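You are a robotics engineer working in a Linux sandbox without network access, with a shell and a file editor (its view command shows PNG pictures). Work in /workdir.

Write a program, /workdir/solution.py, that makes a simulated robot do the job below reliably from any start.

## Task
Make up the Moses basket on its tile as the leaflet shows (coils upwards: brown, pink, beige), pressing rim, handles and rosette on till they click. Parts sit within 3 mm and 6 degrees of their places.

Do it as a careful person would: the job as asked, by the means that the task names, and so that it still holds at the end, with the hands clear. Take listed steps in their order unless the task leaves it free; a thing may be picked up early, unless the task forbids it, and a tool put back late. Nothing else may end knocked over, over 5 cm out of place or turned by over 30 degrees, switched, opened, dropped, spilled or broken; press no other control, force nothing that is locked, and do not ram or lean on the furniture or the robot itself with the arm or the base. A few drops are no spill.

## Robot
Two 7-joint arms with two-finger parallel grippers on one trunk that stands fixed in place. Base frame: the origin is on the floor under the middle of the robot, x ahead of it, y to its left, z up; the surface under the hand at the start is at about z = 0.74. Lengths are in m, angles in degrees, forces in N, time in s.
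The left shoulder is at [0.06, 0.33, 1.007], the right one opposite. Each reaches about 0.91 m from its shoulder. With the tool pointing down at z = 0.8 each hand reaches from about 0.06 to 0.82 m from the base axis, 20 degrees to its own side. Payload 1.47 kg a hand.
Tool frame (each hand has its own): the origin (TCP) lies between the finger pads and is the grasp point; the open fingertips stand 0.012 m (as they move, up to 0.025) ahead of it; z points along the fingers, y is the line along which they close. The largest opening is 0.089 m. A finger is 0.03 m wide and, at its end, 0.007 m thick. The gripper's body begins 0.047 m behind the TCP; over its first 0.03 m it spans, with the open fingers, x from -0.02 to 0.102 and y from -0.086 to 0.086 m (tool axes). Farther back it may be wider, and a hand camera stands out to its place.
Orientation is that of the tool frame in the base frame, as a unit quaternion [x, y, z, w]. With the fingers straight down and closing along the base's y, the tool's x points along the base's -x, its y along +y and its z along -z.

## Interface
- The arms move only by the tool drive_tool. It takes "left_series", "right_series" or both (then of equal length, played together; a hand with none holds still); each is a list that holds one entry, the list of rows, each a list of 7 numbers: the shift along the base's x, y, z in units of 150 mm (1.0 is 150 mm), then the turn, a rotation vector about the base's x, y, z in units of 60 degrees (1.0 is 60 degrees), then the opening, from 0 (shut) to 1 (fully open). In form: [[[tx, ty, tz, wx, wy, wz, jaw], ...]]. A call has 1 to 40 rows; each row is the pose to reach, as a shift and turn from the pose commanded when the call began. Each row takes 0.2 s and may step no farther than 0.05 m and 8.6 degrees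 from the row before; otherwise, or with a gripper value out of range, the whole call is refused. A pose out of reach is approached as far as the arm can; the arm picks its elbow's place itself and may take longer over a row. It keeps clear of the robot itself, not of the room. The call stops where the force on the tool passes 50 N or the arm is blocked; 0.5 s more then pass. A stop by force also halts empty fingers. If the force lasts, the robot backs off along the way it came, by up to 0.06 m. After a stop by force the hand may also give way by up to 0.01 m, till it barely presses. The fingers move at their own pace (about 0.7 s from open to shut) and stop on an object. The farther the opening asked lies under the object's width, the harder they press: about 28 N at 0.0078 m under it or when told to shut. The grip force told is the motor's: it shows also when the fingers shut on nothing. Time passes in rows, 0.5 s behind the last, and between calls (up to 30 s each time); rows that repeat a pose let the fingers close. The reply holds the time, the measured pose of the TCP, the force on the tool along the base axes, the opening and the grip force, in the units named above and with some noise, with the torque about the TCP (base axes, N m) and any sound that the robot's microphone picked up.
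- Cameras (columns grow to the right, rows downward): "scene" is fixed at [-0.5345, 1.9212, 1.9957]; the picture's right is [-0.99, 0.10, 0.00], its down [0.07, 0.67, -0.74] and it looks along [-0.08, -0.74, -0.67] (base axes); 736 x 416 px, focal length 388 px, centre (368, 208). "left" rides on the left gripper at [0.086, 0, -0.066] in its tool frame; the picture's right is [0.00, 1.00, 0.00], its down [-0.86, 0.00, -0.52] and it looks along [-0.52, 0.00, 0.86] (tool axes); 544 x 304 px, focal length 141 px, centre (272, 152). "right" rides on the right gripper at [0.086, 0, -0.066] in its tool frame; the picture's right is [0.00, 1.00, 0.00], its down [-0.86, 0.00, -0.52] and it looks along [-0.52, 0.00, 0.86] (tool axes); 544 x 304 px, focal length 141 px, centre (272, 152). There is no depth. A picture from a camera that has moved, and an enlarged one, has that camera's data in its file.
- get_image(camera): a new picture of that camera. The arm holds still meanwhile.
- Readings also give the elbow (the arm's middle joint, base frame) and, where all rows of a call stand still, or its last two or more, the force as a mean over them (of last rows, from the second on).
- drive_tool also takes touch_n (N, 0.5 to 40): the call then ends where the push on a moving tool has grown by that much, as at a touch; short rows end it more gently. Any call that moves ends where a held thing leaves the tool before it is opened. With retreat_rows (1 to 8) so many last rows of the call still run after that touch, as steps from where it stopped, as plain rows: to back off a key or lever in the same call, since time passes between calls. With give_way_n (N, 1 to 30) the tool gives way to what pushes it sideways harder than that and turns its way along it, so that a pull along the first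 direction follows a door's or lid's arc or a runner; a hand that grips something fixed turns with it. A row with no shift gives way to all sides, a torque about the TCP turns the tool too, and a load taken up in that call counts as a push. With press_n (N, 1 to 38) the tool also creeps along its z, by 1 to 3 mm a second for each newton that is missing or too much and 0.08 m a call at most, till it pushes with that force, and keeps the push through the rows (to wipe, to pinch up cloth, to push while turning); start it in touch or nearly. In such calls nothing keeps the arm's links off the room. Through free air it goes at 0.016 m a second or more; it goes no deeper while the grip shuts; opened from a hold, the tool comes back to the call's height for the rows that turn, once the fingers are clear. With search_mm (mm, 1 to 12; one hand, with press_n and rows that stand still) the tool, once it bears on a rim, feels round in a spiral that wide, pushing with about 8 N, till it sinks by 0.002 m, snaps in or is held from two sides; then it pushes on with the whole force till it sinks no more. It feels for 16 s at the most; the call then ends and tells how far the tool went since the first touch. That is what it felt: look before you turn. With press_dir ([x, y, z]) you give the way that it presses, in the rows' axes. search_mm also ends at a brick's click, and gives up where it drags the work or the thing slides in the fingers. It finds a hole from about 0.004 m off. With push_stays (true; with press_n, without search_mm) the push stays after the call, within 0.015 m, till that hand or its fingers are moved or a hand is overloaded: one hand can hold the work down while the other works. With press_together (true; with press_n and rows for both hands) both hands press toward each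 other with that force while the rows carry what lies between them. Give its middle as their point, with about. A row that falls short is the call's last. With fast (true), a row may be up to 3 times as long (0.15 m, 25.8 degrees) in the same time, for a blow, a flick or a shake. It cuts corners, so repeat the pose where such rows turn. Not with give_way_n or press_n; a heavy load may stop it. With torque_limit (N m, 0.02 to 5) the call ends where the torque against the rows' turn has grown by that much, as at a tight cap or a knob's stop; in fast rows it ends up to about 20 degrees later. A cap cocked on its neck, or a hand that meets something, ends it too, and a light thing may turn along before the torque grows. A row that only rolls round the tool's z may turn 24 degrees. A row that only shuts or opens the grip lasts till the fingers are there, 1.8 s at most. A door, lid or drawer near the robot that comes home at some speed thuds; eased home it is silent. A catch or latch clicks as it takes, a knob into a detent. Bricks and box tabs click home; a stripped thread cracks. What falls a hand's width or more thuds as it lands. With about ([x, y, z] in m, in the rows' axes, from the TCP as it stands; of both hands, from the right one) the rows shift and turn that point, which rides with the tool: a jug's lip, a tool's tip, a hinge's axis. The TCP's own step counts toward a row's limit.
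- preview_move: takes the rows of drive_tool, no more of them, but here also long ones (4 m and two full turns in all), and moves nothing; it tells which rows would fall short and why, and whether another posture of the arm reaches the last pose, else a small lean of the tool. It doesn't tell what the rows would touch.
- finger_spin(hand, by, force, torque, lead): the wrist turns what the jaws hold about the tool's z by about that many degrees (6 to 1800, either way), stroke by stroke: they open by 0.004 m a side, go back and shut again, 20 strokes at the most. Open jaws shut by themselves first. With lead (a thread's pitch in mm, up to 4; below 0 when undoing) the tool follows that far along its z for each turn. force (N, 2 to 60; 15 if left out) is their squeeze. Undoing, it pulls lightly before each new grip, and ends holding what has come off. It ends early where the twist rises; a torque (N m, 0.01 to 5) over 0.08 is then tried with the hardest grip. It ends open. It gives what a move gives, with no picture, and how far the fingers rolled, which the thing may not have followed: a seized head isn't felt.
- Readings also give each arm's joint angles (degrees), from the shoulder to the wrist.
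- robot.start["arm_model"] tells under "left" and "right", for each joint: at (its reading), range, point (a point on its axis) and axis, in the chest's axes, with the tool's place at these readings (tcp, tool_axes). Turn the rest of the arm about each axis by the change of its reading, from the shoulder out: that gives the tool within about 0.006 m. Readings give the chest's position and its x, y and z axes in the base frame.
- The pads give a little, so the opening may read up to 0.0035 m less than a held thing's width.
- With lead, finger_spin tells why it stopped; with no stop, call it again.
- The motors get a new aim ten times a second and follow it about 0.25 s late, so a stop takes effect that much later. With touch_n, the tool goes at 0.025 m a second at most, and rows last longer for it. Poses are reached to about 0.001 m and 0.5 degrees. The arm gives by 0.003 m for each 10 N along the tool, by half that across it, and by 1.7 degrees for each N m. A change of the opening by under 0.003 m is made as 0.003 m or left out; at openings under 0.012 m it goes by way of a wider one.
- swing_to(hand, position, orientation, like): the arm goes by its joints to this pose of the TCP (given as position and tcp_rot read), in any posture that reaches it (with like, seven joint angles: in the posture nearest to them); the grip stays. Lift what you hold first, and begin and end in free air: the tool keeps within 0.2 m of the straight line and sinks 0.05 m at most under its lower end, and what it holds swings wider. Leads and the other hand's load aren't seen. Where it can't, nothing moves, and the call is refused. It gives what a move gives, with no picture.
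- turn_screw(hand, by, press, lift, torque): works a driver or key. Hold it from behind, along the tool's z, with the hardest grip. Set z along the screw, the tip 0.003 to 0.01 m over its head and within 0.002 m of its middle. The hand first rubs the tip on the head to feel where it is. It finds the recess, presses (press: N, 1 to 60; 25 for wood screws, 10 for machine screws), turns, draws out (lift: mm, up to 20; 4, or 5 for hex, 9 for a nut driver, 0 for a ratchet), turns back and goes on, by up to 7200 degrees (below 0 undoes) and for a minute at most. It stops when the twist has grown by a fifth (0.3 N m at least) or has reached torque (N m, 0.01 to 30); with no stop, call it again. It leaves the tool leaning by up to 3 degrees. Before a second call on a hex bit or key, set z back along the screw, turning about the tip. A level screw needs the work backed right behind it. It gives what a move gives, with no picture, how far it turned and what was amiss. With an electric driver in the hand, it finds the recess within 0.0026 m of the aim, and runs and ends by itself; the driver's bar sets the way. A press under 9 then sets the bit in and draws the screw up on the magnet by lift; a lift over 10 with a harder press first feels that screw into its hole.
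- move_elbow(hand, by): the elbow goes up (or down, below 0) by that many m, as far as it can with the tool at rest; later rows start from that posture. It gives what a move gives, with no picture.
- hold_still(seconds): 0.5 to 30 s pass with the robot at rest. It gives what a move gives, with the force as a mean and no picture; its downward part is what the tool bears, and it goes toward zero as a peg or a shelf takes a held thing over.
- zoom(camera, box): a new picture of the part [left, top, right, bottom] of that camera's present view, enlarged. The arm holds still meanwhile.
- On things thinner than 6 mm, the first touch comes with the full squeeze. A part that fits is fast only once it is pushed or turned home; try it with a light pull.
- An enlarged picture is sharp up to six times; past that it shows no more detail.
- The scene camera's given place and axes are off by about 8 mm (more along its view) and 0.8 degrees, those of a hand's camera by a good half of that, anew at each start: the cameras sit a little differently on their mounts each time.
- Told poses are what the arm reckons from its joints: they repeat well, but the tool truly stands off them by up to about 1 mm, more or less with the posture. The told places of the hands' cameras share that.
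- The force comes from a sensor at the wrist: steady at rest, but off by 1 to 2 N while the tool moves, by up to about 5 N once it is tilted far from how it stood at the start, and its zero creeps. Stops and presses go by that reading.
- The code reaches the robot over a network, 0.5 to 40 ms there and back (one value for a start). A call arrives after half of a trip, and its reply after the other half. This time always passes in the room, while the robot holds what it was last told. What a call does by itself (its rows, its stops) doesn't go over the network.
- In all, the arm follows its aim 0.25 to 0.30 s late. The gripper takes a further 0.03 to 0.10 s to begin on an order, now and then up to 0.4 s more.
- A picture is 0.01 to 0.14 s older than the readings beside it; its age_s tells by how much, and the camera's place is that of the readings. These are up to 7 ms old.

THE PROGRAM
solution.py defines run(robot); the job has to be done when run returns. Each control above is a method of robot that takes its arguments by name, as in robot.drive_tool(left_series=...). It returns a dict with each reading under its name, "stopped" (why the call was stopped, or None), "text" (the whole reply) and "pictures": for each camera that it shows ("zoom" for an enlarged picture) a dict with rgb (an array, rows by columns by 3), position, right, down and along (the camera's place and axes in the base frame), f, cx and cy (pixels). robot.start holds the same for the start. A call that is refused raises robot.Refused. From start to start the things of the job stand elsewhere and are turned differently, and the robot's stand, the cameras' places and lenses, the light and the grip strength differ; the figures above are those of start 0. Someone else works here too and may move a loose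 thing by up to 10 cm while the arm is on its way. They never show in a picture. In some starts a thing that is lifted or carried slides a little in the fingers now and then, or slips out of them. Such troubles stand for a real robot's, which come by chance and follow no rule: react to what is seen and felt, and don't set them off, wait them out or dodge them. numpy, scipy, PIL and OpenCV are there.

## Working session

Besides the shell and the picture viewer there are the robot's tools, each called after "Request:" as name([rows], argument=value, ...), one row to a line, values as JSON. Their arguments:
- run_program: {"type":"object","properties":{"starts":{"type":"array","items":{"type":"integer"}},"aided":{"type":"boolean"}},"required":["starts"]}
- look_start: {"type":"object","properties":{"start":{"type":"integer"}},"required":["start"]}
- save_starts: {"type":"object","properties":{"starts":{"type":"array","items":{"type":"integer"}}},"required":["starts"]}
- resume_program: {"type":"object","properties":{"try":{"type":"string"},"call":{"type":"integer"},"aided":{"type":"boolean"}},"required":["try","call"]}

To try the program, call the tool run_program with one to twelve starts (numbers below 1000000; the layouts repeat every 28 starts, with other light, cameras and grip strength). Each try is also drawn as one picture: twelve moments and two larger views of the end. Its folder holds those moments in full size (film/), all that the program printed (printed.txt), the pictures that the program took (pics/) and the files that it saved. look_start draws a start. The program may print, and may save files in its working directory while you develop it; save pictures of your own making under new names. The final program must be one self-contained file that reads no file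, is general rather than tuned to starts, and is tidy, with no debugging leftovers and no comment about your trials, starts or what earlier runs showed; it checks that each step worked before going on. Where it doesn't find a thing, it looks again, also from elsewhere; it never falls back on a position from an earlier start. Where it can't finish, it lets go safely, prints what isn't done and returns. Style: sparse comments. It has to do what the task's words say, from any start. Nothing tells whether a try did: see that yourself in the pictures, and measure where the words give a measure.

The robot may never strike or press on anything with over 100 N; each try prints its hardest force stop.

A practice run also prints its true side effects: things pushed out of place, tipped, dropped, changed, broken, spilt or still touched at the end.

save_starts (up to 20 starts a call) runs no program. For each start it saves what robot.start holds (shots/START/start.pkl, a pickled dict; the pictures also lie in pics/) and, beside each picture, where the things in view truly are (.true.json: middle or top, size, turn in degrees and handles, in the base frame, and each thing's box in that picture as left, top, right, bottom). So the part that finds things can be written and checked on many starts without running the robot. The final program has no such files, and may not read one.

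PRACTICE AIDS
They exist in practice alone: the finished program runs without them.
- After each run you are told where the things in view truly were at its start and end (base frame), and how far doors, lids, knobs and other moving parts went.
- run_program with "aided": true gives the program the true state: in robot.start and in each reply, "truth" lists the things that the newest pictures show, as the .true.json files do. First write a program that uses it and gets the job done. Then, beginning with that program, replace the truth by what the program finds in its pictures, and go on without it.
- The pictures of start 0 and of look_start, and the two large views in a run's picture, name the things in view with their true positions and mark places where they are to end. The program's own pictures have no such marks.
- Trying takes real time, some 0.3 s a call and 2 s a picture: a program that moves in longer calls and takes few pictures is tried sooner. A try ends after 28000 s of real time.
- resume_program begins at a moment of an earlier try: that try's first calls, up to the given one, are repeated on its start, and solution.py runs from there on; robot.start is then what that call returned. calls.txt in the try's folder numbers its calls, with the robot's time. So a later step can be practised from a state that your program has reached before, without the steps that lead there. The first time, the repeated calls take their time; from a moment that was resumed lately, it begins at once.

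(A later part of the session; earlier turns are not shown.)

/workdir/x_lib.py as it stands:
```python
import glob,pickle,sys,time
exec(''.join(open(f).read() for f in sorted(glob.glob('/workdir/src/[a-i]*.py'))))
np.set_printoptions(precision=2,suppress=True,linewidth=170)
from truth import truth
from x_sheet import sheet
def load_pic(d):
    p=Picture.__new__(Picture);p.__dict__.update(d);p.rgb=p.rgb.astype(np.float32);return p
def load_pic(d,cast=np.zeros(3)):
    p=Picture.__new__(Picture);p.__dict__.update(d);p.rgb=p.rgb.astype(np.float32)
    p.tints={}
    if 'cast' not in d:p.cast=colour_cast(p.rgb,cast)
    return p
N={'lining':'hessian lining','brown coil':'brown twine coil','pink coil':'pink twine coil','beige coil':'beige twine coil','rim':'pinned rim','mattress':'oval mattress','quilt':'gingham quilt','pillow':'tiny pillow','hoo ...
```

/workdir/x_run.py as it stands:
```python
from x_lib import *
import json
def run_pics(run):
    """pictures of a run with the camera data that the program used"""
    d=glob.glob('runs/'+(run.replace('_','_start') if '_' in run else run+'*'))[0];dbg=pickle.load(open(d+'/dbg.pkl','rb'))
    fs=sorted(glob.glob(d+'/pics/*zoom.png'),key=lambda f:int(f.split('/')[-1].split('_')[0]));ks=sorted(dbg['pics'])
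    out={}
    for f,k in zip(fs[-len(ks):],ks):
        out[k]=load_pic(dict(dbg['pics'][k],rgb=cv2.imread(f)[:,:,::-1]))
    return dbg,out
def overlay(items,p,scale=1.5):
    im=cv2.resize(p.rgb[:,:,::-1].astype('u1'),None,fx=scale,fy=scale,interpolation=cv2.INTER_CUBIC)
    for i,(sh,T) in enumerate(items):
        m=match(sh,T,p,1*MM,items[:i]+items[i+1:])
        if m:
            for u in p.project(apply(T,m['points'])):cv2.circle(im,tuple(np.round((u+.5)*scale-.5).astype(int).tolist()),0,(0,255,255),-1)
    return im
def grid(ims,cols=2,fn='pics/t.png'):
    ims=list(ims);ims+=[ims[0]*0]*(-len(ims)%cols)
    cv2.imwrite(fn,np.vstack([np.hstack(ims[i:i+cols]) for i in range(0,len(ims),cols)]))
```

View /workdir/runs/040_start58/film.png

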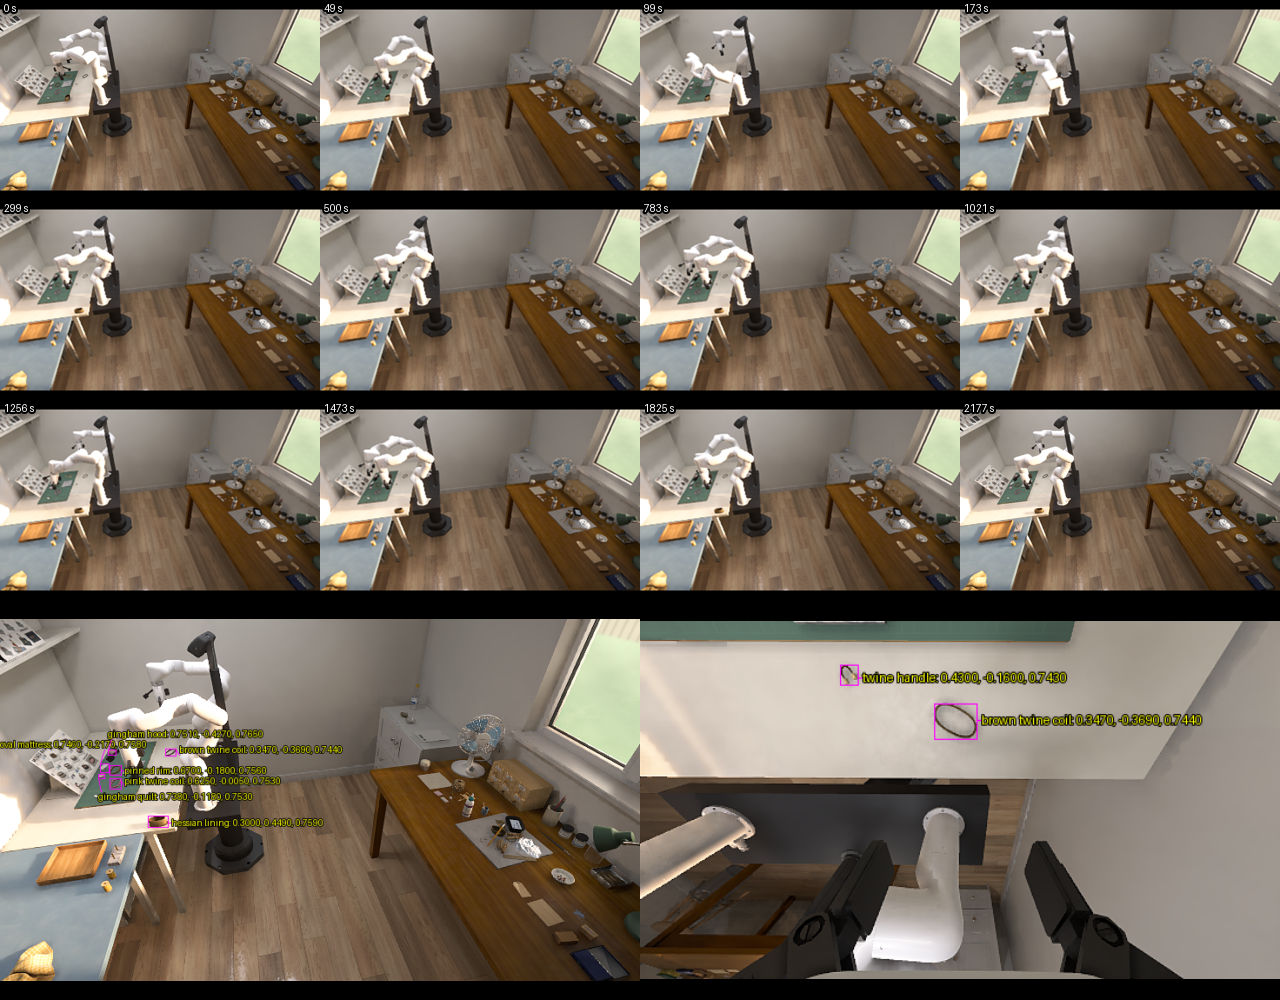

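```bash
cd /workdir && awk '/fit_on left #84/,/#96 /' runs/040_start58/log.txt | cut -c1-260; grep -n "^ *\(8[5-9]\|9[0-3]\)\b" runs/040_start58/calls.txt | cut -c1-300; ls runs/040_start58/film; ls runs/040_start58/pics | sed -n 25,45p
```

```text
  fit_on left #84
     #85 163.1s drive l 24  [ 543.9 -150.4  818.7] F [ 0.2 -0.1  0.2] op 42.5/1.6  
     #86 164.6s drive l 5  [ 550.6 -180.   819.2] F [ 0.  -0.3 -0.1] op 42.5/2.5  
     #87 166.0s drive l 4  [ 550.5 -180.   812.4] F [ 0.  -0.2  0. ] op 42.5/1.7  
   fit016 gauge (550.8 -178.2 771.6 y-89.9 t1.5) d [0.81 0.14 0.52] [-0.16 -1.41 -0.07] q 0.96
   fit017 gauge (550.7 -178.3 771.8 y-89.7 t1.8) d [ 0.2  -0.08  0.2 ] [-0.39 -0.21  0.22] q 0.98
   held off by [-1.78 -0.9  -0.85] [-1.09  0.12  0.23]
   fit018 drift (549.5 -177.9 759.7 y-89.8 t0.0) d [-0.   -0.44 -0.  ] [-0.    0.   -0.03] q 1.00
     #90 167.5s drive l 4  [ 550.  -180.2  810.3] F [ 0.  -0.2  0.1] op 42.5/2.1  
     #91 168.8s drive l 4  [ 549.2 -180.1  807. ] F [ 0.  -0.2  0. ] op 42.5/2.3  
     #92 171.6s drive l 12 {'touch_n': 2.0} [ 549.  -180.5  799.3] F [ 0.4 -0.4  0.5] op 41.8/0.2 STOP stopped in row 11 (left hand): the force on the tool changed by as much as was asked; the commanded pose now lies on the row's line, as far along as the tool
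  NOTE TROUBLE the lining slipped out
== step lining #92
  hunt lining [ 548.92 -178.45  778.76] #92
     #93 173.3s drive l 6  [ 529.8 -159.7  970.2] F [ 0.  -0.1 -0.1] op 42.5/1.4  
     #95 178.4s drive r 4  [ 300.2 -379.8 1080. ] F [-0.1  0.  -0.6] op 20.1/0.1  
     #96 182.8s drive r 17  [ 548.7 -155.2  887.3] F [-0.1 -0.1 -0.7] op 88.7/0.0  
85:85 163.1 s drive_tool
86:86 164.6 s drive_tool
87:87 166.0 s drive_tool
88:88 166.0 s zoom
89:89 166.2 s zoom
90:90 167.5 s drive_tool
91:91 168.8 s drive_tool
92:92 171.6 s drive_tool
93:93 173.3 s drive_tool
00_0s.png
01_49s.png
02_99s.png
03_173s.png
04_299s.png
05_500s.png
06_783s.png
07_1021s.png
08_1256s.png
09_1473s.png
10_1825s.png
11_2177s.png
046_zoom.json
046_zoom.png
048_zoom.json
048_zoom.png
051_zoom.json
051_zoom.png
053_zoom.json
053_zoom.png
056_zoom.json
056_zoom.png
058_zoom.json
058_zoom.png
072_zoom.json
072_zoom.png
075_zoom.json
075_zoom.png
077_zoom.json
077_zoom.png
080_zoom.json
080_zoom.png
082_zoom.json
```

```bash
cd /workdir && cat src/f_hand.py
```

```text
# ---------------------------------------------------------------- one arm

GIVE = 0.7 * MM


def between(A, B, step=0.045, spin=0.0):
    """Poses from A to B in steps that a row allows, turning by spin degrees about the vertical on the way."""
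    rest = rotvec(turn('z', -spin) @ B @ inv(A))
    way = B[:3, 3] - A[:3, 3]
    count = max(1, int(np.ceil(max(np.linalg.norm(way) / step,
                                   (abs(spin) + np.degrees(np.linalg.norm(rest))) / 8.0))))
    poses = []
    for s in np.arange(1, count + 1) / count:
        T = turn('z', s * spin) @ twist(np.r_[0, 0, 0, s * rest]) @ A
        T[:3, 3] = A[:3, 3] + s * way
        poses.append(T)
    return poses


def camera_view(point, yaw, pitch, distance, aside=0.0):
    """Tool pose whose camera sees a point from this distance, aside degrees towards the fingers."""
    tool = down(yaw, pitch)
    ray = tool @ MOUNT @ turn('x', -aside)
    return shift(*(np.asarray(point) - ray[:3, 3] - distance * ray[:3, 2])) @ tool


class Hand:
    """aim is the pose last commanded, pose the one last read; load is a held part and its pose in the tool.

    fix is how the camera is off its mount, bias how this arm's reckoning is off the other's.
    """

    def __init__(self, robot, side):
        self.robot, self.side = robot, side
        self.outward = 1 if side == 'left' else -1
        self.chain = Chain(robot.start['arm_model'][side], np.array(robot.start['chest position']))
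        self.home = shift(0.3, 0.035 + 0.415 * self.outward, 1.08) @ down(180)
        self.fix, self.bias = np.eye(4), np.zeros(3)
        self.cast = rough_cast(robot.start['pictures'][side]['rgb'])
        self.asked, self.snapped = WIDEST, False
        self.load = self.grip = self.first_hold = None
        self.read(robot.start)
        self.aim = self.pose

    def read(self, reply):
        self.pose = shift(*(reply[self.side + '_position'] + self.bias))
        self.pose[:3, :3] = Rotation.from_quat(reply[self.side + '_tcp_rot']).as_matrix()
        self.opening = reply[self.side + '_opening']
        self.squeeze = reply[self.side + '_grasp_force']
        self.force = np.array(reply[self.side + '_contact_force'])
        self.joints = np.radians(reply[self.side + '_joint angles'])
        self.snapped |= any(word in reply.get('text', '') for word in ('snap', 'click'))
        self.reply = reply

    def reaches(self, *poses):
        return all(T[1, 3] * self.outward > 0.1 - 0.55 * T[0, 3] and self.chain.solve(T) is not None
                   for T in poses)

    def drive(self, poses, settle=2, **options):
        """Plays poses as rows; tells whether the hand got to the last one."""
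        poses = list(poses) + list(poses[-1:]) * settle
        while poses:
            rows = []
            for T in poses[:40]:
                way, spin = T[:3, 3] - self.aim[:3, 3], np.degrees(rotvec(T @ inv(self.aim)))
                if np.linalg.norm(spin) > 165:
                    break
                rows.append([*(way / 0.15).tolist(), *(spin / 60).tolist(), float(self.asked / WIDEST)])
            try:
                self.read(self.robot.drive_tool(**{self.side + '_series': [rows]}, **options))
            except self.robot.Refused as refusal:
                raise Trouble(f'the {self.side} arm refused a move: {refusal}')
            self.aim, poses = poses[len(rows) - 1], poses[len(rows):]
            distance, angle = gap(self.aim, self.pose)
            if (self.reply['stopped'] or 'out of reach' in self.reply['text'] or angle > 5
                    or distance > 0.015 + GIVE * np.linalg.norm(self.force)):
                self.aim = self.pose
                return False
        return True

    def line(self, target, step=0.045, **options):
        return self.drive(between(self.aim, target, step), **options)

    def raised(self, pose, height):
        """A pose lifted to some height at least, and drawn in as far as the arm needs."""
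        pose = at_height(pose, max(pose[2, 3], height))
        inwards = (self.chain.shoulder - pose[:3, 3]) * (1, 1, 0)
        poses = (shift(*share * inwards) @ pose for share in np.arange(0, 0.3, 0.02))
        return next((T for T in poses if self.chain.solve(T, margin=4.0) is not None), pose)

    def rise(self, height):
        clear = self.raised(self.aim, min(height, self.aim[2, 3] + 0.04))
        self.drive(between(self.aim, clear) + between(clear, self.raised(clear, height)))

    def creep(self, target, step=0.002):
        """Goes down to a pose, taking up on the way what the arm stands off sideways; gives that share."""
        self.line(lifted(target, 0.003), step)
        self.line(shift(*(target - self.pose)[:2, 3] * 0.7) @ target, step)
        return shift(*(self.aim - target)[:2, 3])

    def press(self):
        """Pushes straight down from a touch till something snaps. The arm bends outwards, which is taken up."""
        start, touch = self.aim, self.pose
        outwards = (start[:3, 3] - self.chain.shoulder) * (1, 1, 0)
        slant = UP + 0.33 * outwards / np.linalg.norm(outwards)
        for _ in range(20):
            slid = self.pose[:3, 3] - touch[:3, 3]
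            if self.snapped or self.force[2] > 41 or np.linalg.norm(slid[:2]) > 0.0025 or slid[2] < -0.008:
                break
            step = (0.25 * MM * self.force - 0.5 * slid) * (1, 1, 0) - 2 * MM * slant
            if not self.line(shift(*step) @ self.aim, MM, settle=3):
                break
        self.line(at_height(start, self.pose[2, 3]), 0.004, settle=3)

    def rest(self, seconds=0.5):
        self.read(self.robot.hold_still(seconds=seconds))

    def spin_to(self, target):
        """The turn about the vertical that takes the wrist to a pose without meeting its end stop."""
        q = self.chain.solve(target, margin=3.0)
        if q is None:
            return None
        bearing = [np.arctan2(*(T[:3, 3] - self.chain.shoulder)[1::-1]) for T in (self.aim, target)]
        needed = np.degrees(bearing[1] - bearing[0] - self.chain.roll_sense * (q[6] - self.joints[6]))
        R = target @ inv(self.aim)
        return needed + wrap(np.degrees(np.arctan2(R[1, 0] - R[0, 1], R[0, 0] + R[1, 1])) - needed)

    def swing(self, target):
        """Goes by the joints into the elbow-up posture; for use in free air."""
        q = self.chain.solve(target, margin=3.0)
        if q is None:
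            return False
        try:
            self.read(self.robot.swing_to(
                hand=self.side, position=(target[:3, 3] - self.bias).tolist(), like=np.degrees(q).tolist(),
                orientation=Rotation.from_matrix(target[:3, :3]).as_quat().tolist()))
        except self.robot.Refused:
            return False
        arrived = gap(target, self.pose)[0] < 0.003 and not self.reply['stopped']
        self.aim = target if arrived else self.pose
        return arrived

    def jaws(self, opening):
        self.asked = float(np.clip(opening, 0.0, WIDEST))
        self.drive([self.aim], settle=1)

    def look(self, point, span):
        """An enlarged picture that shows about span m round a point."""
        local = apply(inv(self.pose @ MOUNT @ self.fix), point)
        whole = self.robot.start['pictures'][self.side]
        size = np.array(whole['rgb'].shape[1::-1])
        half = size / 2 / np.clip(size[1] * local[2] / (whole['f'] * span), 1.0, 6.0)
        middle = np.array([whole['cx'], whole['cy']]) + whole['f'] * local[:2] / max(local[2], 0.01)
        middle = np.clip(middle, half, size - half)
        reply = self.robot.zoom(camera=self.side, box=np.r_[middle - half, middle + half].tolist())
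        picture = Picture(reply['pictures']['zoom'], self.fix, self.bias, self.opening, self.cast)
        self.cast = picture.cast
        return picture
```

```bash
cd /workdir && awk '/== step lining #74/,/== step lining #105/' runs/040_start63/log.txt | grep -v "fit[0-9]" | cut -c1-200; awk '/fit_on right #153/,/== step brown coil #186/' runs/040_start63/log.txt | grep -v "fit[0-9]* \(trace\|on_seat\)" | cut -c1-200
```

```text
== step lining #74
  take lining #74
   plan lining (533.4 272.7 748.8 y105.0 t0.0) ('left', 'pitch', 0.0, 'width 44.0', True)
     #75 143.9s drive l 22  [531.8 232.9 876. ] F [-0.3 -0.7 -0.5] op 88.8/0.0  
     #76 145.8s drive l 7  [534.5 273.  880.8] F [-0.2 -0.3 -0.5] op 88.8/0.0  
     #78 147.7s drive l 4  [536.8 269.8 824.1] F [ 0.  -0.1  0. ] op 59.7/0.0  
     #80 148.9s drive l 1  [534.9 273.6 818.3] F [ 0.1 -0.3 -0.1] op 59.7/0.1  
     #81 151.8s drive l 12 {'touch_n': 5} [535.1 273.7 790.9] F [-0.3 -0.2 -0.4] op 59.7/0.0  
  NOTE reach -0.3 left 17.8
     #82 153.0s drive l 2  [535.1 273.6 791. ] F [-0.4 -0.2 -0.4] op 45.6/0.1  
     #83 153.9s drive l 2  [534.4 273.2 790.8] F [-2.5 -1.1 -0.2] op 44.1/6.1  
   held off by [-1.48  0.83 -1.56] [1.25 0.76 0.43]
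     #85 155.1s drive l 4 {'touch_n': 5} [534.  273.3 791.3] F [-1.6 -0.9 -0.1] op 44.1/5.8 STOP stopped in row 2 (left hand): the force on the tool changed by as much as was asked; the commanded pose
  NOTE STUCK [-1.6 -0.9 -0.1]
     #86 157.9s drive l 11  [542.2 277.  793.1] F [-3.1 -0.3 -5. ] op 45.6/9.4  
     #87 159.2s drive l 4  [537.3 273.5 793.2] F [ 2.6 -0.8  0. ] op 44.1/5.5  
     #88 160.3s drive l 4 {'touch_n': 5} [534.7 273.5 794.2] F [-2.3 -1.4 -0.5] op 44.1/5.3 STOP stopped in row 3 (left hand): the force on the tool changed by as much as was asked; the commanded pose
  NOTE STUCK [-2.3 -1.4 -0.5]
     #89 163.1s drive l 11  [527.7 271.2 795.6] F [ 1.3  2.2 -2.7] op 44.7/7.5  
     #90 164.4s drive l 4  [534.5 271.8 793.7] F [-3.6 -0.6  1.7] op 44.1/5.9  
     #91 165.6s drive l 4 {'touch_n': 5} [534.3 273.5 796.2] F [-3.3  0.9 -0.8] op 44.1/5.7 STOP stopped in row 3 (left hand): the force on the tool changed by as much as was asked; the commanded pose
  NOTE STUCK [-3.3  0.9 -0.8]
     #92 168.3s drive l 11  [542.2 276.2 795.4] F [-4.2  0.9 -3.4] op 44.7/7.7  
     #93 169.7s drive l 4  [537.1 272.  795.8] F [ 0.7 -2.9  1.7] op 44.4/6.5  
     #94 170.7s drive l 4 {'touch_n': 5} [535.7 272.6 796.8] F [-0.3 -2.  -1.1] op 44.1/6.4 STOP stopped in row 3 (left hand): the force on the tool changed by as much as was asked; the commanded pose
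  NOTE STUCK [-0.3 -2.  -1.1]
     #95 173.5s drive l 11  [526.6 271.6 797.7] F [ 2.3 -0.7 -3.7] op 44.4/6.0  
     #96 174.8s drive l 4  [534.5 272.3 796.5] F [-1.3 -2.5  1.5] op 44.1/6.3  
     #97 176.0s drive l 4 {'touch_n': 5} [534.1 274.8 799. ] F [-0.6  0.9 -1.1] op 44.4/5.7 STOP stopped in row 3 (left hand): the force on the tool changed by as much as was asked; the commanded pose
  NOTE STUCK [-0.6  0.9 -1.1]
     #98 178.8s drive l 11  [542.8 276.2 797.6] F [-1.7  2.6 -3.8] op 44.4/5.8  
     #99 180.1s drive l 4  [536.2 271.7 797.1] F [2.1 0.4 0. ] op 44.4/6.8  
     #100 181.3s drive l 4 {'touch_n': 5} [534.8 272.1 799.9] F [ 0.1 -0.5 -0.6] op 42.3/2.1 STOP stopped in row 4 (left hand): the force on the tool changed by as much as was asked; the commanded pos
  NOTE STUCK [ 0.1 -0.5 -0.6]
     #101 184.1s drive l 11  [526.2 270.5 799.8] F [-0.5  0.3 -0.8] op 42.0/0.7  
     #102 185.4s drive l 4  [534.6 273.5 797.5] F [-0.2  1.1  1.7] op 42.3/1.1  
     #103 186.6s drive l 3 {'touch_n': 2} [534.5 273.3 797.4] F [0.  0.9 1.5] op 42.3/1.8  
     #104 187.7s drive l 2  [535.1 272.8 797. ] F [-0.3 -0.4 -0.8] op 50.1/0.0  
     #105 189.9s drive l 8  [534.7 272.7 846.6] F [ 0.2 -0.2 -0.5] op 50.1/0.1  
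  NOTE TROUBLE the lining did not come up
== step lining #105
  fit_on right #153
     #154 273.6s drive r 25  [549.8  21.1 836.1] F [ 0.   0.  -0.2] op 53.7/4.6  
     #155 275.0s drive r 4  [550.   21.4 828.9] F [-0.1  0.  -0.3] op 53.7/4.2  
   fit053 gauge (549.0 21.4 802.9 y-89.5 t0.6) d [ 0.07 -0.21 -2.73] [-0.34  0.1   0.32] q 0.86
   fit054 gauge (549.0 21.5 802.7 y-89.7 t1.0) d [-0.13  0.01 -0.17] [-0.41  0.12 -0.15] q 0.85
   held off by [0.56 0.5  3.1 ] [ 1.1   0.02 -0.29]
   fit055 drift (549.6 22.1 758.8 y-89.6 t0.0) d [-1.51  0.2   0.  ] [-0.    0.    0.59] q 0.99
     #158 276.4s drive r 3  [550.3  22.7 829.3] F [-0.1 -0.3 -0.1] op 53.7/4.6  
     #159 277.7s drive r 4  [550.2  22.7 826.6] F [-0.4 -0.1  0. ] op 53.7/4.3  
     #160 280.3s drive r 10 {'touch_n': 2.0} [550.2  23.  819.8] F [-0.1  0.1  0.2] op 53.7/4.4 STOP stopped in row 10 (right hand): the force on the tool changed by as much as was asked; the commande
  NOTE short 29.6 of 34.6 off [-0.42 -0.2 ]
     #161 281.4s drive r 2  [550.2  22.9 819.7] F [ 0.1  0.2 -0.1] op 61.2/0.0  
     #162 283.6s drive r 8  [550.4  23.1 865.3] F [ 0.   0.2 -0.3] op 61.2/0.1  
     #163 284.9s drive r 2  [550.4  23.1 865.3] F [-0.2  0.2 -0.4] op 88.8/0.0  
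   fit057 inspect (551.2 23.1 765.3 y-94.4 t9.6) d [-0.72  0.43  1.63] [ 0.35  9.55 -2.55] q 0.58
  NOTE seated brown coil [-0.27  1.1  -0.  ] [ 0.    0.   -2.23] 0.40437158469945356 0.581151832460733
  NOTE TROUBLE the brown coil is not on its seat
== step brown coil #164
  hunt brown coil [549.61  22.08 767.7 ] #164
     #165 286.6s drive r 5  [549.5  23.1 970.4] F [-0.3  0.3  0. ] op 88.8/0.1  
     #167 291.5s drive l 4  [ 300.8  450.2 1081.1] F [-0.2 -0.2 -0.3] op 88.5/0.1  
     #168 295.9s drive l 19  [550.4  44.6 880.9] F [ 0.1 -0.3 -0.2] op 88.5/0.0  
     #170 300.4s drive l 19  [500.   22.4 901.7] F [ 0.  -0.3 -0.3] op 88.5/0.0  
     #172 304.8s drive l 19  [550.1  -0.3 881.4] F [ 0.1 -0.6 -0.4] op 88.5/0.1  
     #174 308.6s drive l 16  [583.8  22.2 875.8] F [-0.1 -0.6 -0.2] op 88.5/0.0  
     #176 314.5s drive l 26  [542.4  19.2 883.3] F [ 0.3 -0.4 -0.4] op 88.5/0.1  
   fit058 check_tile (549.3 21.4 758.8 y-90.2 t0.0) d [ 0.73 -0.28 -0.  ] [-0.   -0.   -0.55] q 0.91
  NOTE tile [-0.28 -0.73] 0.9080325960419092
  HUNT brown coil (549.1 21.7 786.4 y-89.9 t8.6) [549.19  22.3  790.36] true None
  tamp brown coil #177
     #178 320.4s drive l 5  [541.9  19.1 971.4] F [ 0.3 -0.1 -0.2] op 88.5/0.0  
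     #180 327.6s drive r 18  [549.8 -37.9 857.2] F [-0.1  0.3 -0.3] op 0.0/19.1  
     #181 329.4s drive r 6  [549.9 -38.3 835.2] F [-0.2  0.2  0. ] op 0.0/18.6  
     #182 330.6s drive r 3  [550.4 -37.2 832.3] F [-0.2  0.3 -0.3] op 0.0/19.1  
     #183 333.9s drive r 39 {'touch_n': 12.0} [550.7 -37.1 825.7] F [-0.5  0.1  0.7] op 0.0/21.8 STOP stopped in row 14 (right hand): the force on the tool changed by as much as was asked; the command
     #184 335.9s drive r 7  [549.6 -38.1 867.5] F [-0.1  0.2  0.1] op 0.0/19.2  
     #185 337.4s drive r 2  [549.6 -38.1 867.4] F [ 0.2  0.1 -0.2] op 88.8/0.0  
   fit069 inspect (551.3 26.0 765.5 y-94.6 t17.1) d [-4.77  0.39  1.85] [-3.98 16.59 -3.96] q 0.75
  NOTE seated brown coil [ 0.88  1.35 -0.  ] [ 0.    0.   -0.31] 0.32682926829268294 0.7527472527472527
  NOTE TROUBLE the brown coil is not on its seat
== step brown coil #186
```

```bash
cd /workdir && sed -n 1,140p src/e_parts.py
```

```text
# ---------------------------------------------------------------- the kit, as on the leaflet

class Part:
    """seat: its place on the tile (x points to the foot end); period: the turn that leaves it alike;
    lying: how it lies when loose; entry: how far above its seat it meets the pins or the lining."""

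    def __init__(self, name, shape, colour, seat, period=180, lying=np.eye(4), click=False):
        self.name, self.shape, self.colour, self.period, self.click = name, shape, colour, period, click
        self.seat = shift(*np.array(seat) * MM) @ (lying if shape is HOOD else np.eye(4))
        self.lying, self.about = lying, turn('z', period)
        self.bedding = name in ('mattress', 'quilt', 'pillow')
        self.coil = name.endswith('coil')
        guide = 5.0 if shape is LINING else LINING_TOP if seat[2] < RIM_TOP else PIN_TOP
        self.entry = (guide - seat[2]) * MM - click * PROUD
        pins = [at for at in RIM_PINS if np.hypot(*(np.subtract(at, seat[:2]) * (1, shape is not HOOD))) < 11]
        self.pins = Shape(*[pin(at, 7.2) for at in pins]) if seat[2] == RIM_TOP else None
        self.pose, self.lost, self.placed, self.clicked = None, True, False, False

    def alike(self, pose):
        return [pose @ turn('z', yaw) for yaw in range(0, 360, self.period)]

    def nearest(self, pose, to):
        return min(self.alike(pose), key=lambda T: gap(T, to)[1])

    def middle(self, pose=None):
        return apply(self.pose if pose is None else pose, self.shape.middle)

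    def askew(self, pose):
        """By how many degrees a pose is tipped from the way the part lies."""
        return min(tilt_of(T @ self.lying.T) for T in (pose, pose @ self.about))


LINING_TOP, RIM_TOP, PIN_TOP = 39.5, 39.6, 45.6
PROUD = 1.3 * MM
RIM_PINS = [(x, side * y) for x, y in ((-27.0, 23.4), (-10.0, 26.05), (10.0, 26.05)) for side in (1, -1)]
RIM_PINS.append((49.3, 0.0))

TILE = Shape(slab(75, 55, 10, 'marble'), *[pin((x, 0), 0, 2.0, 5.0, 1.2, 1.5, 'brass') for x in (-22, 22)])
BOARD = Shape(slab(390, 160, 9, 'green'), *[pin((x, -110), 0) for x in (-300, -280, 280, 300)])
LINING = Shape(oval([(0, 0, 0), (46.4, 24.3, 0), (47.4, 25.3, 1), (47.4, 25.3, 4.5), (46.4, 24.3, 5.5),
                     (44, 22, 5.5), (44, 22, 21), (44, 22, 37), (42.6, 20.6, 39.3), (41.2, 19.2, 39.3),
                     (41, 19, 21), (41, 19, 5), (0, 0, 5)], 'brown', 2.4))
RIM = Shape(ring(53.07, 29.66, 44.8, 22.8, 7.2, 2.4, 0.3, 'brown'), *[pin(at, 7.2) for at in RIM_PINS])
MIDDLE_PINS = Shape(*[pin(at, 7.2) for at in RIM_PINS[2:6]])
HOOD = Shape(bead((0, 23.4)), bead((0, -23.4)), canopy(24.1, 7.8, 24.8, 24.5, 0.95, -17.7))
HANDLE = Shape(bead((10, 0)), bead((-10, 0)), arch(9.85, 9.0, 14.63, 25.78, 1.79))
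ROSETTE = Shape(turned([(0, 0), (4.7, 0), (6.1, 1.7), (6.1, 7.5), (6.5, 8.5), (6.5, 9.5), (4, 11), (0, 11.5)], 'blue'))


def coil(a, b, colour):
    return Shape(ring(a, b, 44.8, 22.8, 8.1, 2.4, 0.3, colour))


def kit():
    return [
        Part('lining', LINING, 'brown', (0, 0, 0)),
        Part('brown coil', coil(48.87, 26.81, 'brown'), 'brown', (0, 0, 4.9)),
        Part('pink coil', coil(50.2, 27.72, 'pink'), 'pink', (0, 0, 13.9)),
        Part('beige coil', coil(51.36, 28.53, 'beige'), 'beige', (0, 0, 22.9)),
        Part('rim', RIM, 'brown', (0, 0, 32.4), 360, click=True),
        Part('mattress', Shape(cushion(40, 18, 18.6, 2.44, 2.2, 'white')), 'white', (0, 0, 5)),
        Part('quilt', Shape(cushion(22.85, 16.38, 8.7, 3.68, 2, 'gingham')), 'gingham', (9.3, 0, 23.6)),
        Part('pillow', Shape(cushion(7.92, 12.3, 10, 3.9, 2.5, 'white')), 'white', (-27.7, 0, 23.6)),
        Part('hood', HOOD, 'ribbed', (-27.4, 0, RIM_TOP), 360, turn('y', -4.3)),
        Part('first handle', HANDLE, 'twine', (0, 26.05, RIM_TOP), 180, turn('x', 98), True),
        Part('second handle', HANDLE, 'twine', (0, -26.05, RIM_TOP), 180, turn('x', 98), True),
        Part('rosette', ROSETTE, 'blue', (49.1, 0, RIM_TOP), 30, click=True)]


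class Bench:
    """The table, the board and the tile that the parts lie on."""

    def __init__(self, board, tile=None):
        self.board, self.tile = board, tile
        self.table = board[2, 3] + BOARD.low[2]

    def slabs(self):
        return [(shape, pose) for shape, pose in ((BOARD, self.board), (TILE, self.tile)) if pose is not None]

    def height(self, points, grow=0.0):
        z = np.full(points.shape[:-1], self.table)
        for shape, pose in self.slabs():
            z[(np.abs(apply(inv(pose), points)[..., :2]) < shape.high[:2] + grow).all(-1)] = pose[2, 3]
        return z

    def edges(self, grow):
        """Points along the upper edges of the board and the tile."""
        s = np.linspace(0, 1, 200)[:, None, None]
        rounds = [apply(pose, shape.points[2:16:4] + grow * np.sign(shape.points[2:16:4]))
                  for shape, pose in self.slabs()]
        return np.vstack([(c + s * (np.roll(c, 1, 0) - c)).reshape(-1, 3) for c in rounds])

    def sunk(self, part, pose):
        points = apply(pose, part.shape.points)
        return (self.height(points, -3 * MM) - points[:, 2]).max()

    def pins(self):
        return np.vstack([apply(pose, shape.points[16:]) for shape, pose in self.slabs()])

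    def before_leaflet(self, points):
        """How far points are in front of the leaflet, which leans back behind the board."""
        local = apply(inv(self.board), points)
        return BOARD.high[1] + 0.012 + 0.6 * np.maximum(local[..., 2], 0) - local[..., 1]

    def holds(self, xy):
        """Which places are on or near the board, where parts may lie."""
        local = apply(inv(self.board), np.c_[xy, np.zeros(len(xy))])
        return (np.abs(local[:, 0]) < BOARD.high[0] + 0.15) & (np.abs(local[:, 1] + 0.12) < BOARD.high[1] + 0.12)

    def rest(self, part, xy, yaw, lying=None):
        """How a part lies with its middle there: flat, or leaning on an edge."""
        T = turn('z', yaw) @ (part.lying if lying is None else lying) @ shift(*-part.shape.middle)
        points, at = apply(T, part.shape.points[::1 + len(part.shape.points) // 300]), np.r_[xy, 0.0]
        leans = np.eye(3)[None]
        if np.ptp(self.height(points + at)) > 0:
            ways = np.radians(yaw_of(self.board) + np.arange(0, 360, 22.5))
            axes = np.c_[np.cos(ways), np.sin(ways), 0 * ways]
            leans = Rotation.from_rotvec(np.outer(np.radians(np.arange(0, 42, 2.0)), axes).reshape(-1, 3)).as_matrix()
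        points = points @ leans.transpose(0, 2, 1) + at
        heights = (self.height(points) - points[..., 2]).max(1)
        best = np.argmin(heights)
        pose = shift(*xy, heights[best])
        pose[:3, :3] = leans[best]
        return pose @ T

    def settle(self, part, pose):
        """The pose nearest to this one in which the part lies flat, or None if it could not lie flat there."""
        pose = min(part.alike(pose), key=lambda T: tilt_of(T @ inv(part.lying)))
        flat = self.rest(part, part.middle(pose)[:2], yaw_of(pose @ inv(part.lying)))
        distance, angle = gap(flat @ shift(*part.shape.middle), pose @ shift(*part.shape.middle))
        return flat if tilt_of(flat @ inv(part.lying)) < 0.1 and distance < 0.004 and angle < 10 else None


# ---------------------------------------------------------------- finding parts by colour and silhouette

UNSEEN = (0.25, 0.4)
WARM, PINK = {'brown', 'beige', 'wood', 'bead'}, {'pink', 'gingham'}
LOOKS_LIKE = dict(brown=WARM, beige=WARM, twine=WARM, pink=PINK, gingham=PINK, ribbed=WARM | PINK)
```

```bash
cd /workdir && cat x_sheet.py | head -30; python - <<'E'
from x_run import *
d,P=run_pics('040_63')
ks=[k for k in sorted(P) if 130<=k<=186];print(ks)
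ims=[]
for k in ks[1:]:
    im=P[k].rgb[:,:,::-1].astype('u1').copy();cv2.putText(im,str(k),(4,16),0,.6,(255,255,0),2);ims.append(im)
grid(ims[:15],3)
E
```

```text
import pickle,cv2,numpy as np,sys
def sheet(ims,fn,cols=3):
    ims=[np.ascontiguousarray(i[:,:,::-1]).astype('u1') for i in ims]
    ims+=[ims[0]*0]*(-len(ims)%cols)
    cv2.imwrite(fn,np.vstack([np.hstack(ims[i:i+cols]) for i in range(0,len(ims),cols)]))
if __name__=='__main__':
    o=pickle.load(open(f'runs/012_start{sys.argv[1]}/f.pkl','rb'))
    sheet([p['rgb'] for p in o['survey']+o['right']],'pics/s.png')
[130, 131, 138, 142, 144, 151, 156, 157, 164, 169, 171, 173, 175, 177, 186]
```

View /workdir/pics/t.png

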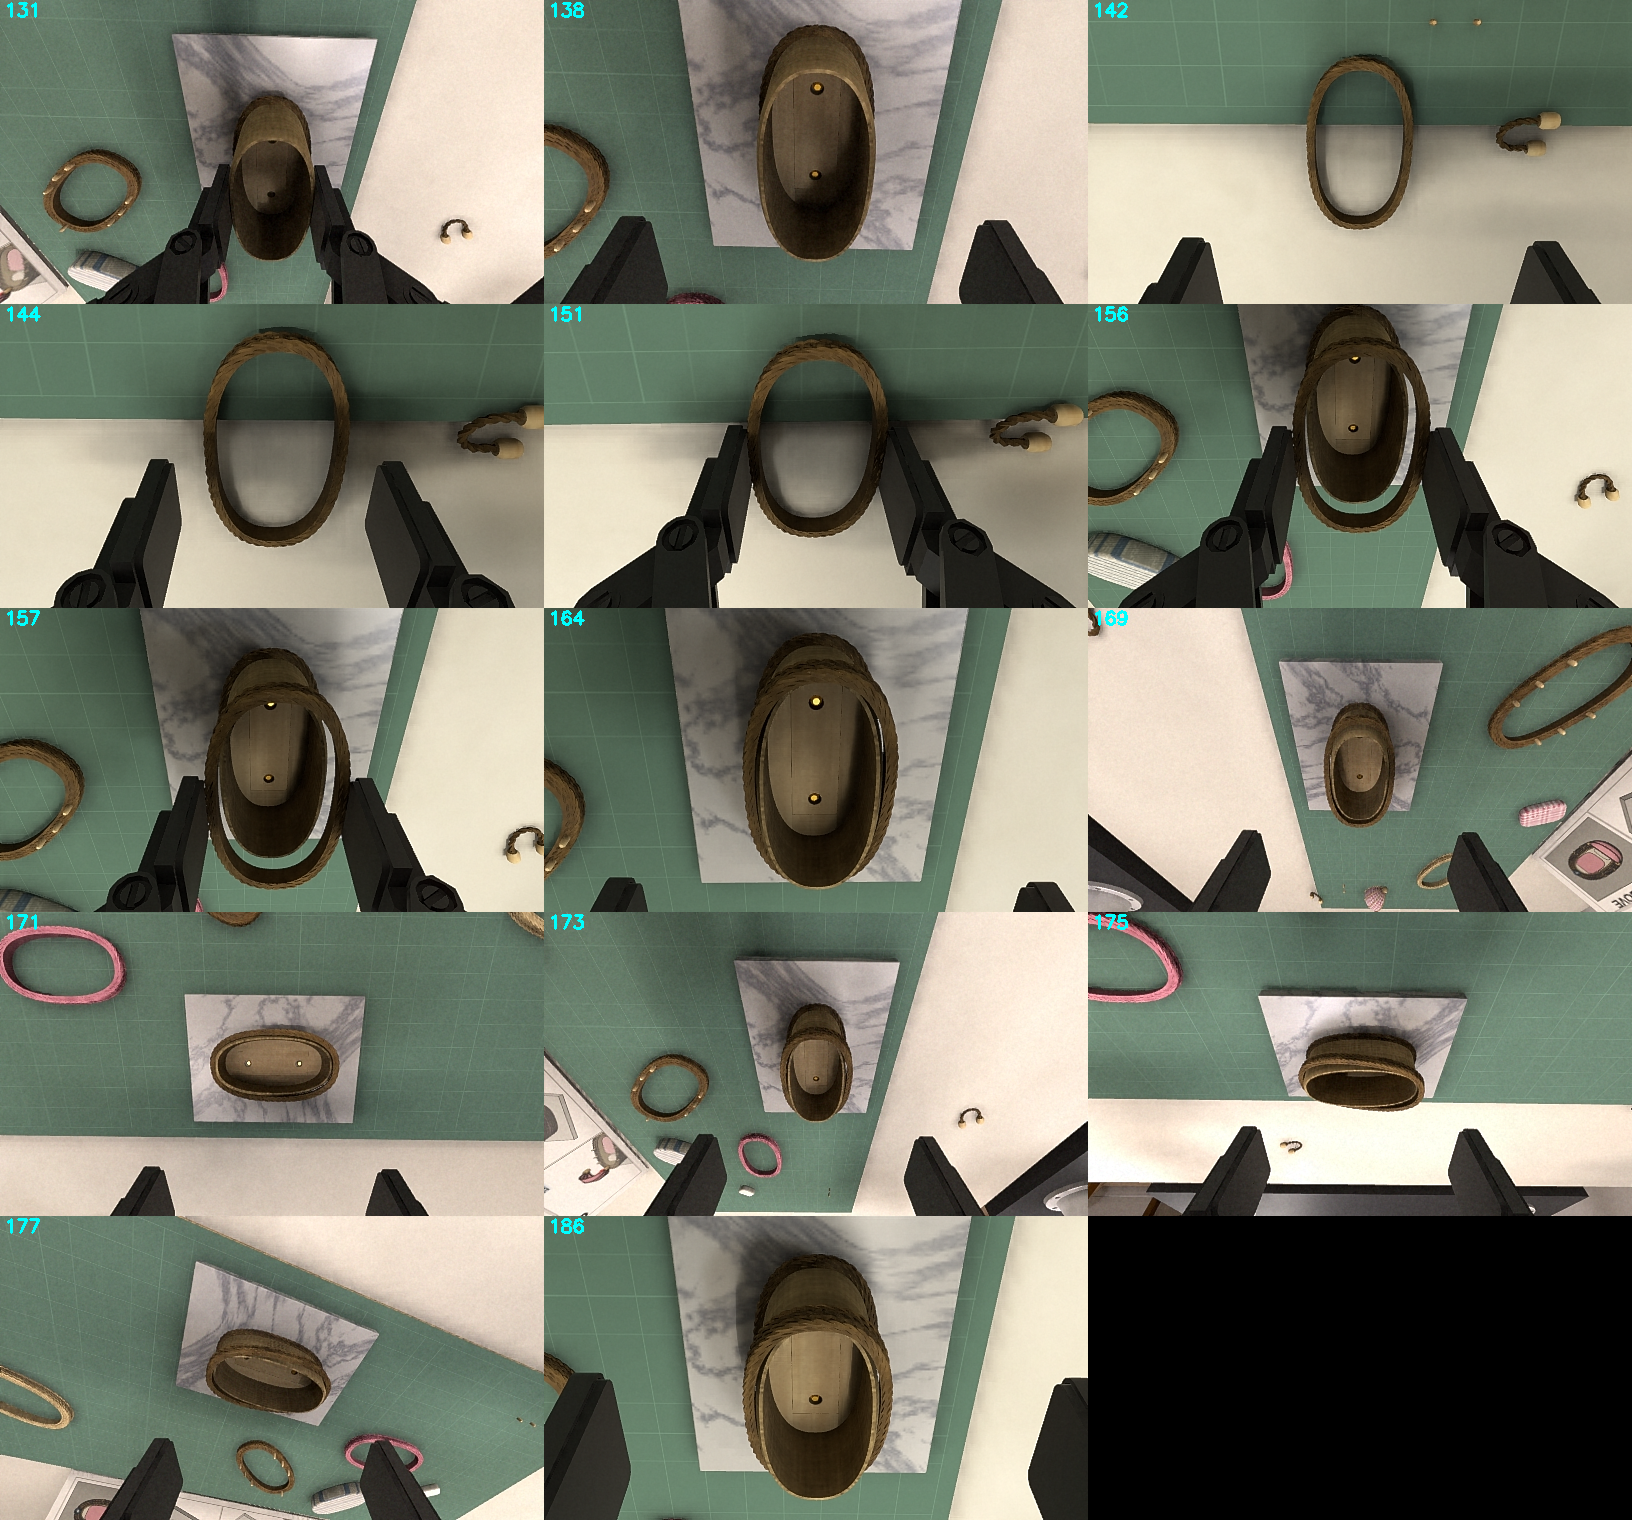

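```bash
cd /workdir && awk '/tamp brown coil #199/,/hunt lining/' runs/040_start63/log.txt | grep -v "fit[0-9]* \(trace\|on_seat\|check\|spot\)" | grep -v "drive l" | cut -c1-170 | head -90; grep -c "tamp " runs/0[234]*/log.txt | grep -v ":0"
```

```text
  tamp brown coil #199
     #202 380.1s drive r 18  [549.4 -37.8 855.9] F [0.  0.2 0.1] op 0.0/19.2  
     #203 381.8s drive r 6  [549.8 -37.5 834.3] F [ 0.   0.3 -0.1] op 0.0/18.8  
     #204 383.0s drive r 3  [549.8 -38.3 831.6] F [0.  0.1 0. ] op 0.0/18.8  
     #205 386.9s drive r 38 {'touch_n': 18.0} [550.7 -38.  825.7] F [-0.5  0.   0.5] op 0.0/21.9 STOP stopped in row 17 (right hand): the force on the tool changed by as 
     #206 388.9s drive r 7  [548.7 -38.2 865.8] F [ 0.2  0.4 -0.1] op 0.0/18.8  
     #207 390.4s drive r 2  [549.4 -38.2 865.6] F [-0.1  0.7 -0.1] op 88.8/0.1  
   fit081 inspect (551.7 26.2 765.4 y-94.4 t16.6) d [-4.43  2.06  1.7 ] [-3.63 16.22 -3.99] q 0.73
  NOTE seated brown coil [ 0.28  0.08 -0.  ] [-0.    0.   -0.12] 0.23148148148148148 0.7263157894736842
  NOTE TROUBLE the brown coil is not on its seat
== step brown coil #208
  hunt brown coil [549.61  22.08 767.7 ] #208
     #209 392.2s drive r 5  [549.3 -38.2 969.7] F [ 0.3  0.4 -0.3] op 88.8/0.0  
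  NOTE tile [-0.07 -0.78] 0.7735739231664727
  HUNT brown coil (549.9 21.6 784.8 y-89.4 t8.2) [549.96  22.17 788.76] true None
  tamp brown coil #221
     #224 433.4s drive r 18  [549.8 -38.5 854.6] F [-0.1  0.2 -0.1] op 0.0/22.4  
     #225 435.1s drive r 6  [549.9 -37.8 833.4] F [0.2 0.2 0.1] op 0.0/22.3  
     #226 436.3s drive r 3  [549.7 -37.6 830.3] F [ 0.1  0.4 -0.1] op 0.0/22.4  
     #227 440.6s drive r 37 {'touch_n': 24.0} [550.7 -37.7 825.2] F [-0.2  0.2  1.2] op 0.0/22.1 STOP stopped in row 19 (right hand): the force on the tool changed by as 
     #228 442.6s drive r 7  [549.4 -37.8 865. ] F [ 0.1  0.1 -0.1] op 0.0/23.0  
     #229 444.1s drive r 2  [549.4 -37.9 864.9] F [0.2 0.2 0. ] op 88.8/0.1  
   fit093 inspect (546.4 25.9 764.6 y-81.9 t13.4) d [-4.17 -1.67  0.91] [-2.65 13.08  5.66] q 0.64
  NOTE seated brown coil [ 0.28 -1.3  -0.  ] [-0.    0.    2.31] 0.35096153846153844 0.64
  NOTE TROUBLE the brown coil is not on its seat
== step brown coil #230
  hunt brown coil [549.61  22.08 767.7 ] #230
     #231 445.8s drive r 5  [549.2 -37.8 969.5] F [0.2 0.3 0.1] op 88.8/0.1  
  NOTE tile [-0.05 -0.36] 0.8474970896391153
  HUNT brown coil (549.6 21.8 784.6 y-88.4 t8.0) [549.67  22.38 788.59] true None
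  tamp brown coil #243
     #246 486.8s drive r 18  [549.9 -38.3 854.9] F [ 0.   0.7 -0.1] op 0.0/22.3  
     #247 488.6s drive r 6  [549.6 -38.4 833. ] F [ 0.2  0.3 -0.1] op 0.0/22.2  
     #248 489.7s drive r 3  [549.9 -37.1 830.1] F [ 0.1  0.4 -0.1] op 0.0/22.0  
     #249 494.8s drive r 37 {'touch_n': 30.0} [552.  -37.6 824.4] F [-0.2  0.3  0.6] op 0.0/22.0 STOP stopped in row 23 (right hand): the force on the tool changed by as 
     #250 496.8s drive r 7  [547.8 -38.4 864.3] F [ 0.2  0.3 -0.3] op 0.0/22.8  
     #251 498.3s drive r 2  [547.8 -38.3 864.2] F [ 0.1  0.3 -0.3] op 88.8/0.0  
   fit105 inspect (547.5 25.2 767.5 y-83.3 t15.2) d [-3.41 -0.93  3.88] [ 2.29 15.01  4.5 ] q 0.62
  NOTE seated brown coil [ 0.24 -1.11 -0.  ] [-0.    0.    1.39] 0.34673366834170855 0.6179775280898876
  NOTE TROUBLE the brown coil is not on its seat
== step brown coil #252
  hunt brown coil [549.61  22.08 767.7 ] #252
     #253 500.0s drive r 5  [548.5 -37.7 969.6] F [0.  0.2 0.1] op 88.8/0.0  
  NOTE tile [ 0.17 -0.26] 0.9096736596736597
  HUNT brown coil (550.0 22.3 784.4 y-88.7 t7.5) [549.99  22.79 788.44] true None
  take brown coil #265
   plan brown coil (550.0 22.3 784.4 y-88.7 t7.5) ('right', 'pitch', 0.0, 'width 53.6', True)
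     #268 541.0s drive r 19  [550.6  25.5 897.3] F [-0.1  0.1 -0.3] op 88.8/0.1  
     #270 542.8s drive r 5  [550.   27.9 827.5] F [ 0.1  0.1 -0.3] op 66.0/0.0  
     #272 543.8s drive r 1  [549.8  27.4 822.5] F [ 0.3  0.2 -0.2] op 66.0/0.0  
     #273 545.8s drive r 7 {'touch_n': 5} [550.2  25.5 809.6] F [ 0.   0.3 -0.2] op 66.0/0.0  
  NOTE reach 0.2 left 26.6
     #274 546.9s drive r 2  [550.1  25.5 809.7] F [ 0.2  0.1 -0.4] op 54.9/0.1  
     #275 547.9s drive r 2  [550.1  25.5 809.6] F [ 0.   0.2 -0.2] op 53.7/4.3  
   fit119 gauge (550.0 22.2 786.8 y-88.4 t8.6) d [ 1.03  0.01 -0.11] [ 0.46 -0.59  0.13] q 0.78
   fit120 gauge (550.0 22.3 786.5 y-88.4 t8.5) d [-0.2  -0.03 -0.35] [-0.08  0.19 -0.03] q 0.79
   held off by [0.56 0.17 0.27] [0.42 0.48 0.06]
     #277 549.4s drive r 4 {'touch_n': 5} [550.4  25.6 824.5] F [ 0.1  0.1 -0.4] op 53.7/4.1  
     #278 550.7s drive r 4  [549.9  26.  839.6] F [ 0.   0.2 -0.5] op 53.7/3.8  
  fit_on right #278
     #279 552.5s drive r 6  [550.1  22.5 836.5] F [-0.2  0.5 -0.4] op 53.7/3.7  
     #280 553.9s drive r 4  [550.1  22.3 828.7] F [ 0.2  0.3 -0.3] op 53.7/4.1  
   fit121 gauge (549.6 22.9 805.3 y-89.8 t0.4) d [-0.21  0.01 -0.22] [-0.15 -0.1  -0.13] q 0.50
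   fit122 gauge (550.3 22.9 806.8 y-91.5 t1.4) d [-0.01  0.76  1.42] [ 0.64  1.37 -1.72] q 0.53
   held off by [0.31 0.1  0.49] [0.27 0.58 0.19]
   fit123 drift (548.5 22.1 758.8 y-90.1 t0.0) d [ 0.02 -1.11 -0.  ] [ 0.    0.   -0.42] q 0.10
  NOTE TROUBLE the basket has moved
== step brown coil #282
  lay_down right #282
   fit124 gauge (549.5 23.0 805.1 y-89.9 t0.8) d [-0.12 -0.02 -0.29] [-0.05  0.64 -0.06] q 0.50
   fit125 gauge (549.5 23.0 804.9 y-89.9 t0.9) d [-0.03 -0.02 -0.11] [-0.09  0.12 -0.04] q 0.50
   held off by [0.45 0.1  0.78] [ 0.22 -0.06  0.24]
     #284 557.4s drive r 12  [ 560.7 -139.6  788.1] F [-0.3  1.7  2.2] op 53.7/4.0  
     #285 558.4s drive r 18 {'touch_n': 2} [ 560.2 -139.9  786.6] F [-0.2  0.7  0.5] op 53.7/4.0 STOP stopped in row 3 (right hand): the force on the tool changed by as m
     #286 559.6s drive r 2  [ 560.2 -139.9  786.6] F [-0.1  0.5  0.1] op 61.2/0.0  
     #287 560.9s drive r 4  [ 560.1 -139.4  802.5] F [-0.2  0.1 -0.2] op 61.2/0.0  
     #288 562.5s drive r 5  [ 560.3 -140.   847.4] F [0.  0.4 0. ] op 61.2/0.0  
  find_basket #288
     #289 564.0s drive r 5  [ 560.  -139.7  971.1] F [ 0.   0.2 -0.1] op 61.2/0.0  
  NOTE tile [ 0.31 -0.61] 0.8953792502179599
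  hunt lining [549.61  22.08 778.4 ] #297
runs/029_start4/log.txt:4
runs/031_start0/log.txt:1
runs/031_start17/log.txt:2
runs/031_start4/log.txt:1
runs/033_start1/log.txt:3
runs/033_start19/log.txt:2
runs/033_start22/log.txt:3
runs/034_start30/log.txt:1
runs/034_start35/log.txt:2
runs/034_start37/log.txt:1
runs/034_start52/log.txt:2
runs/040_start61/log.txt:1
runs/040_start63/log.txt:4
runs/040_start64/log.txt:1
```

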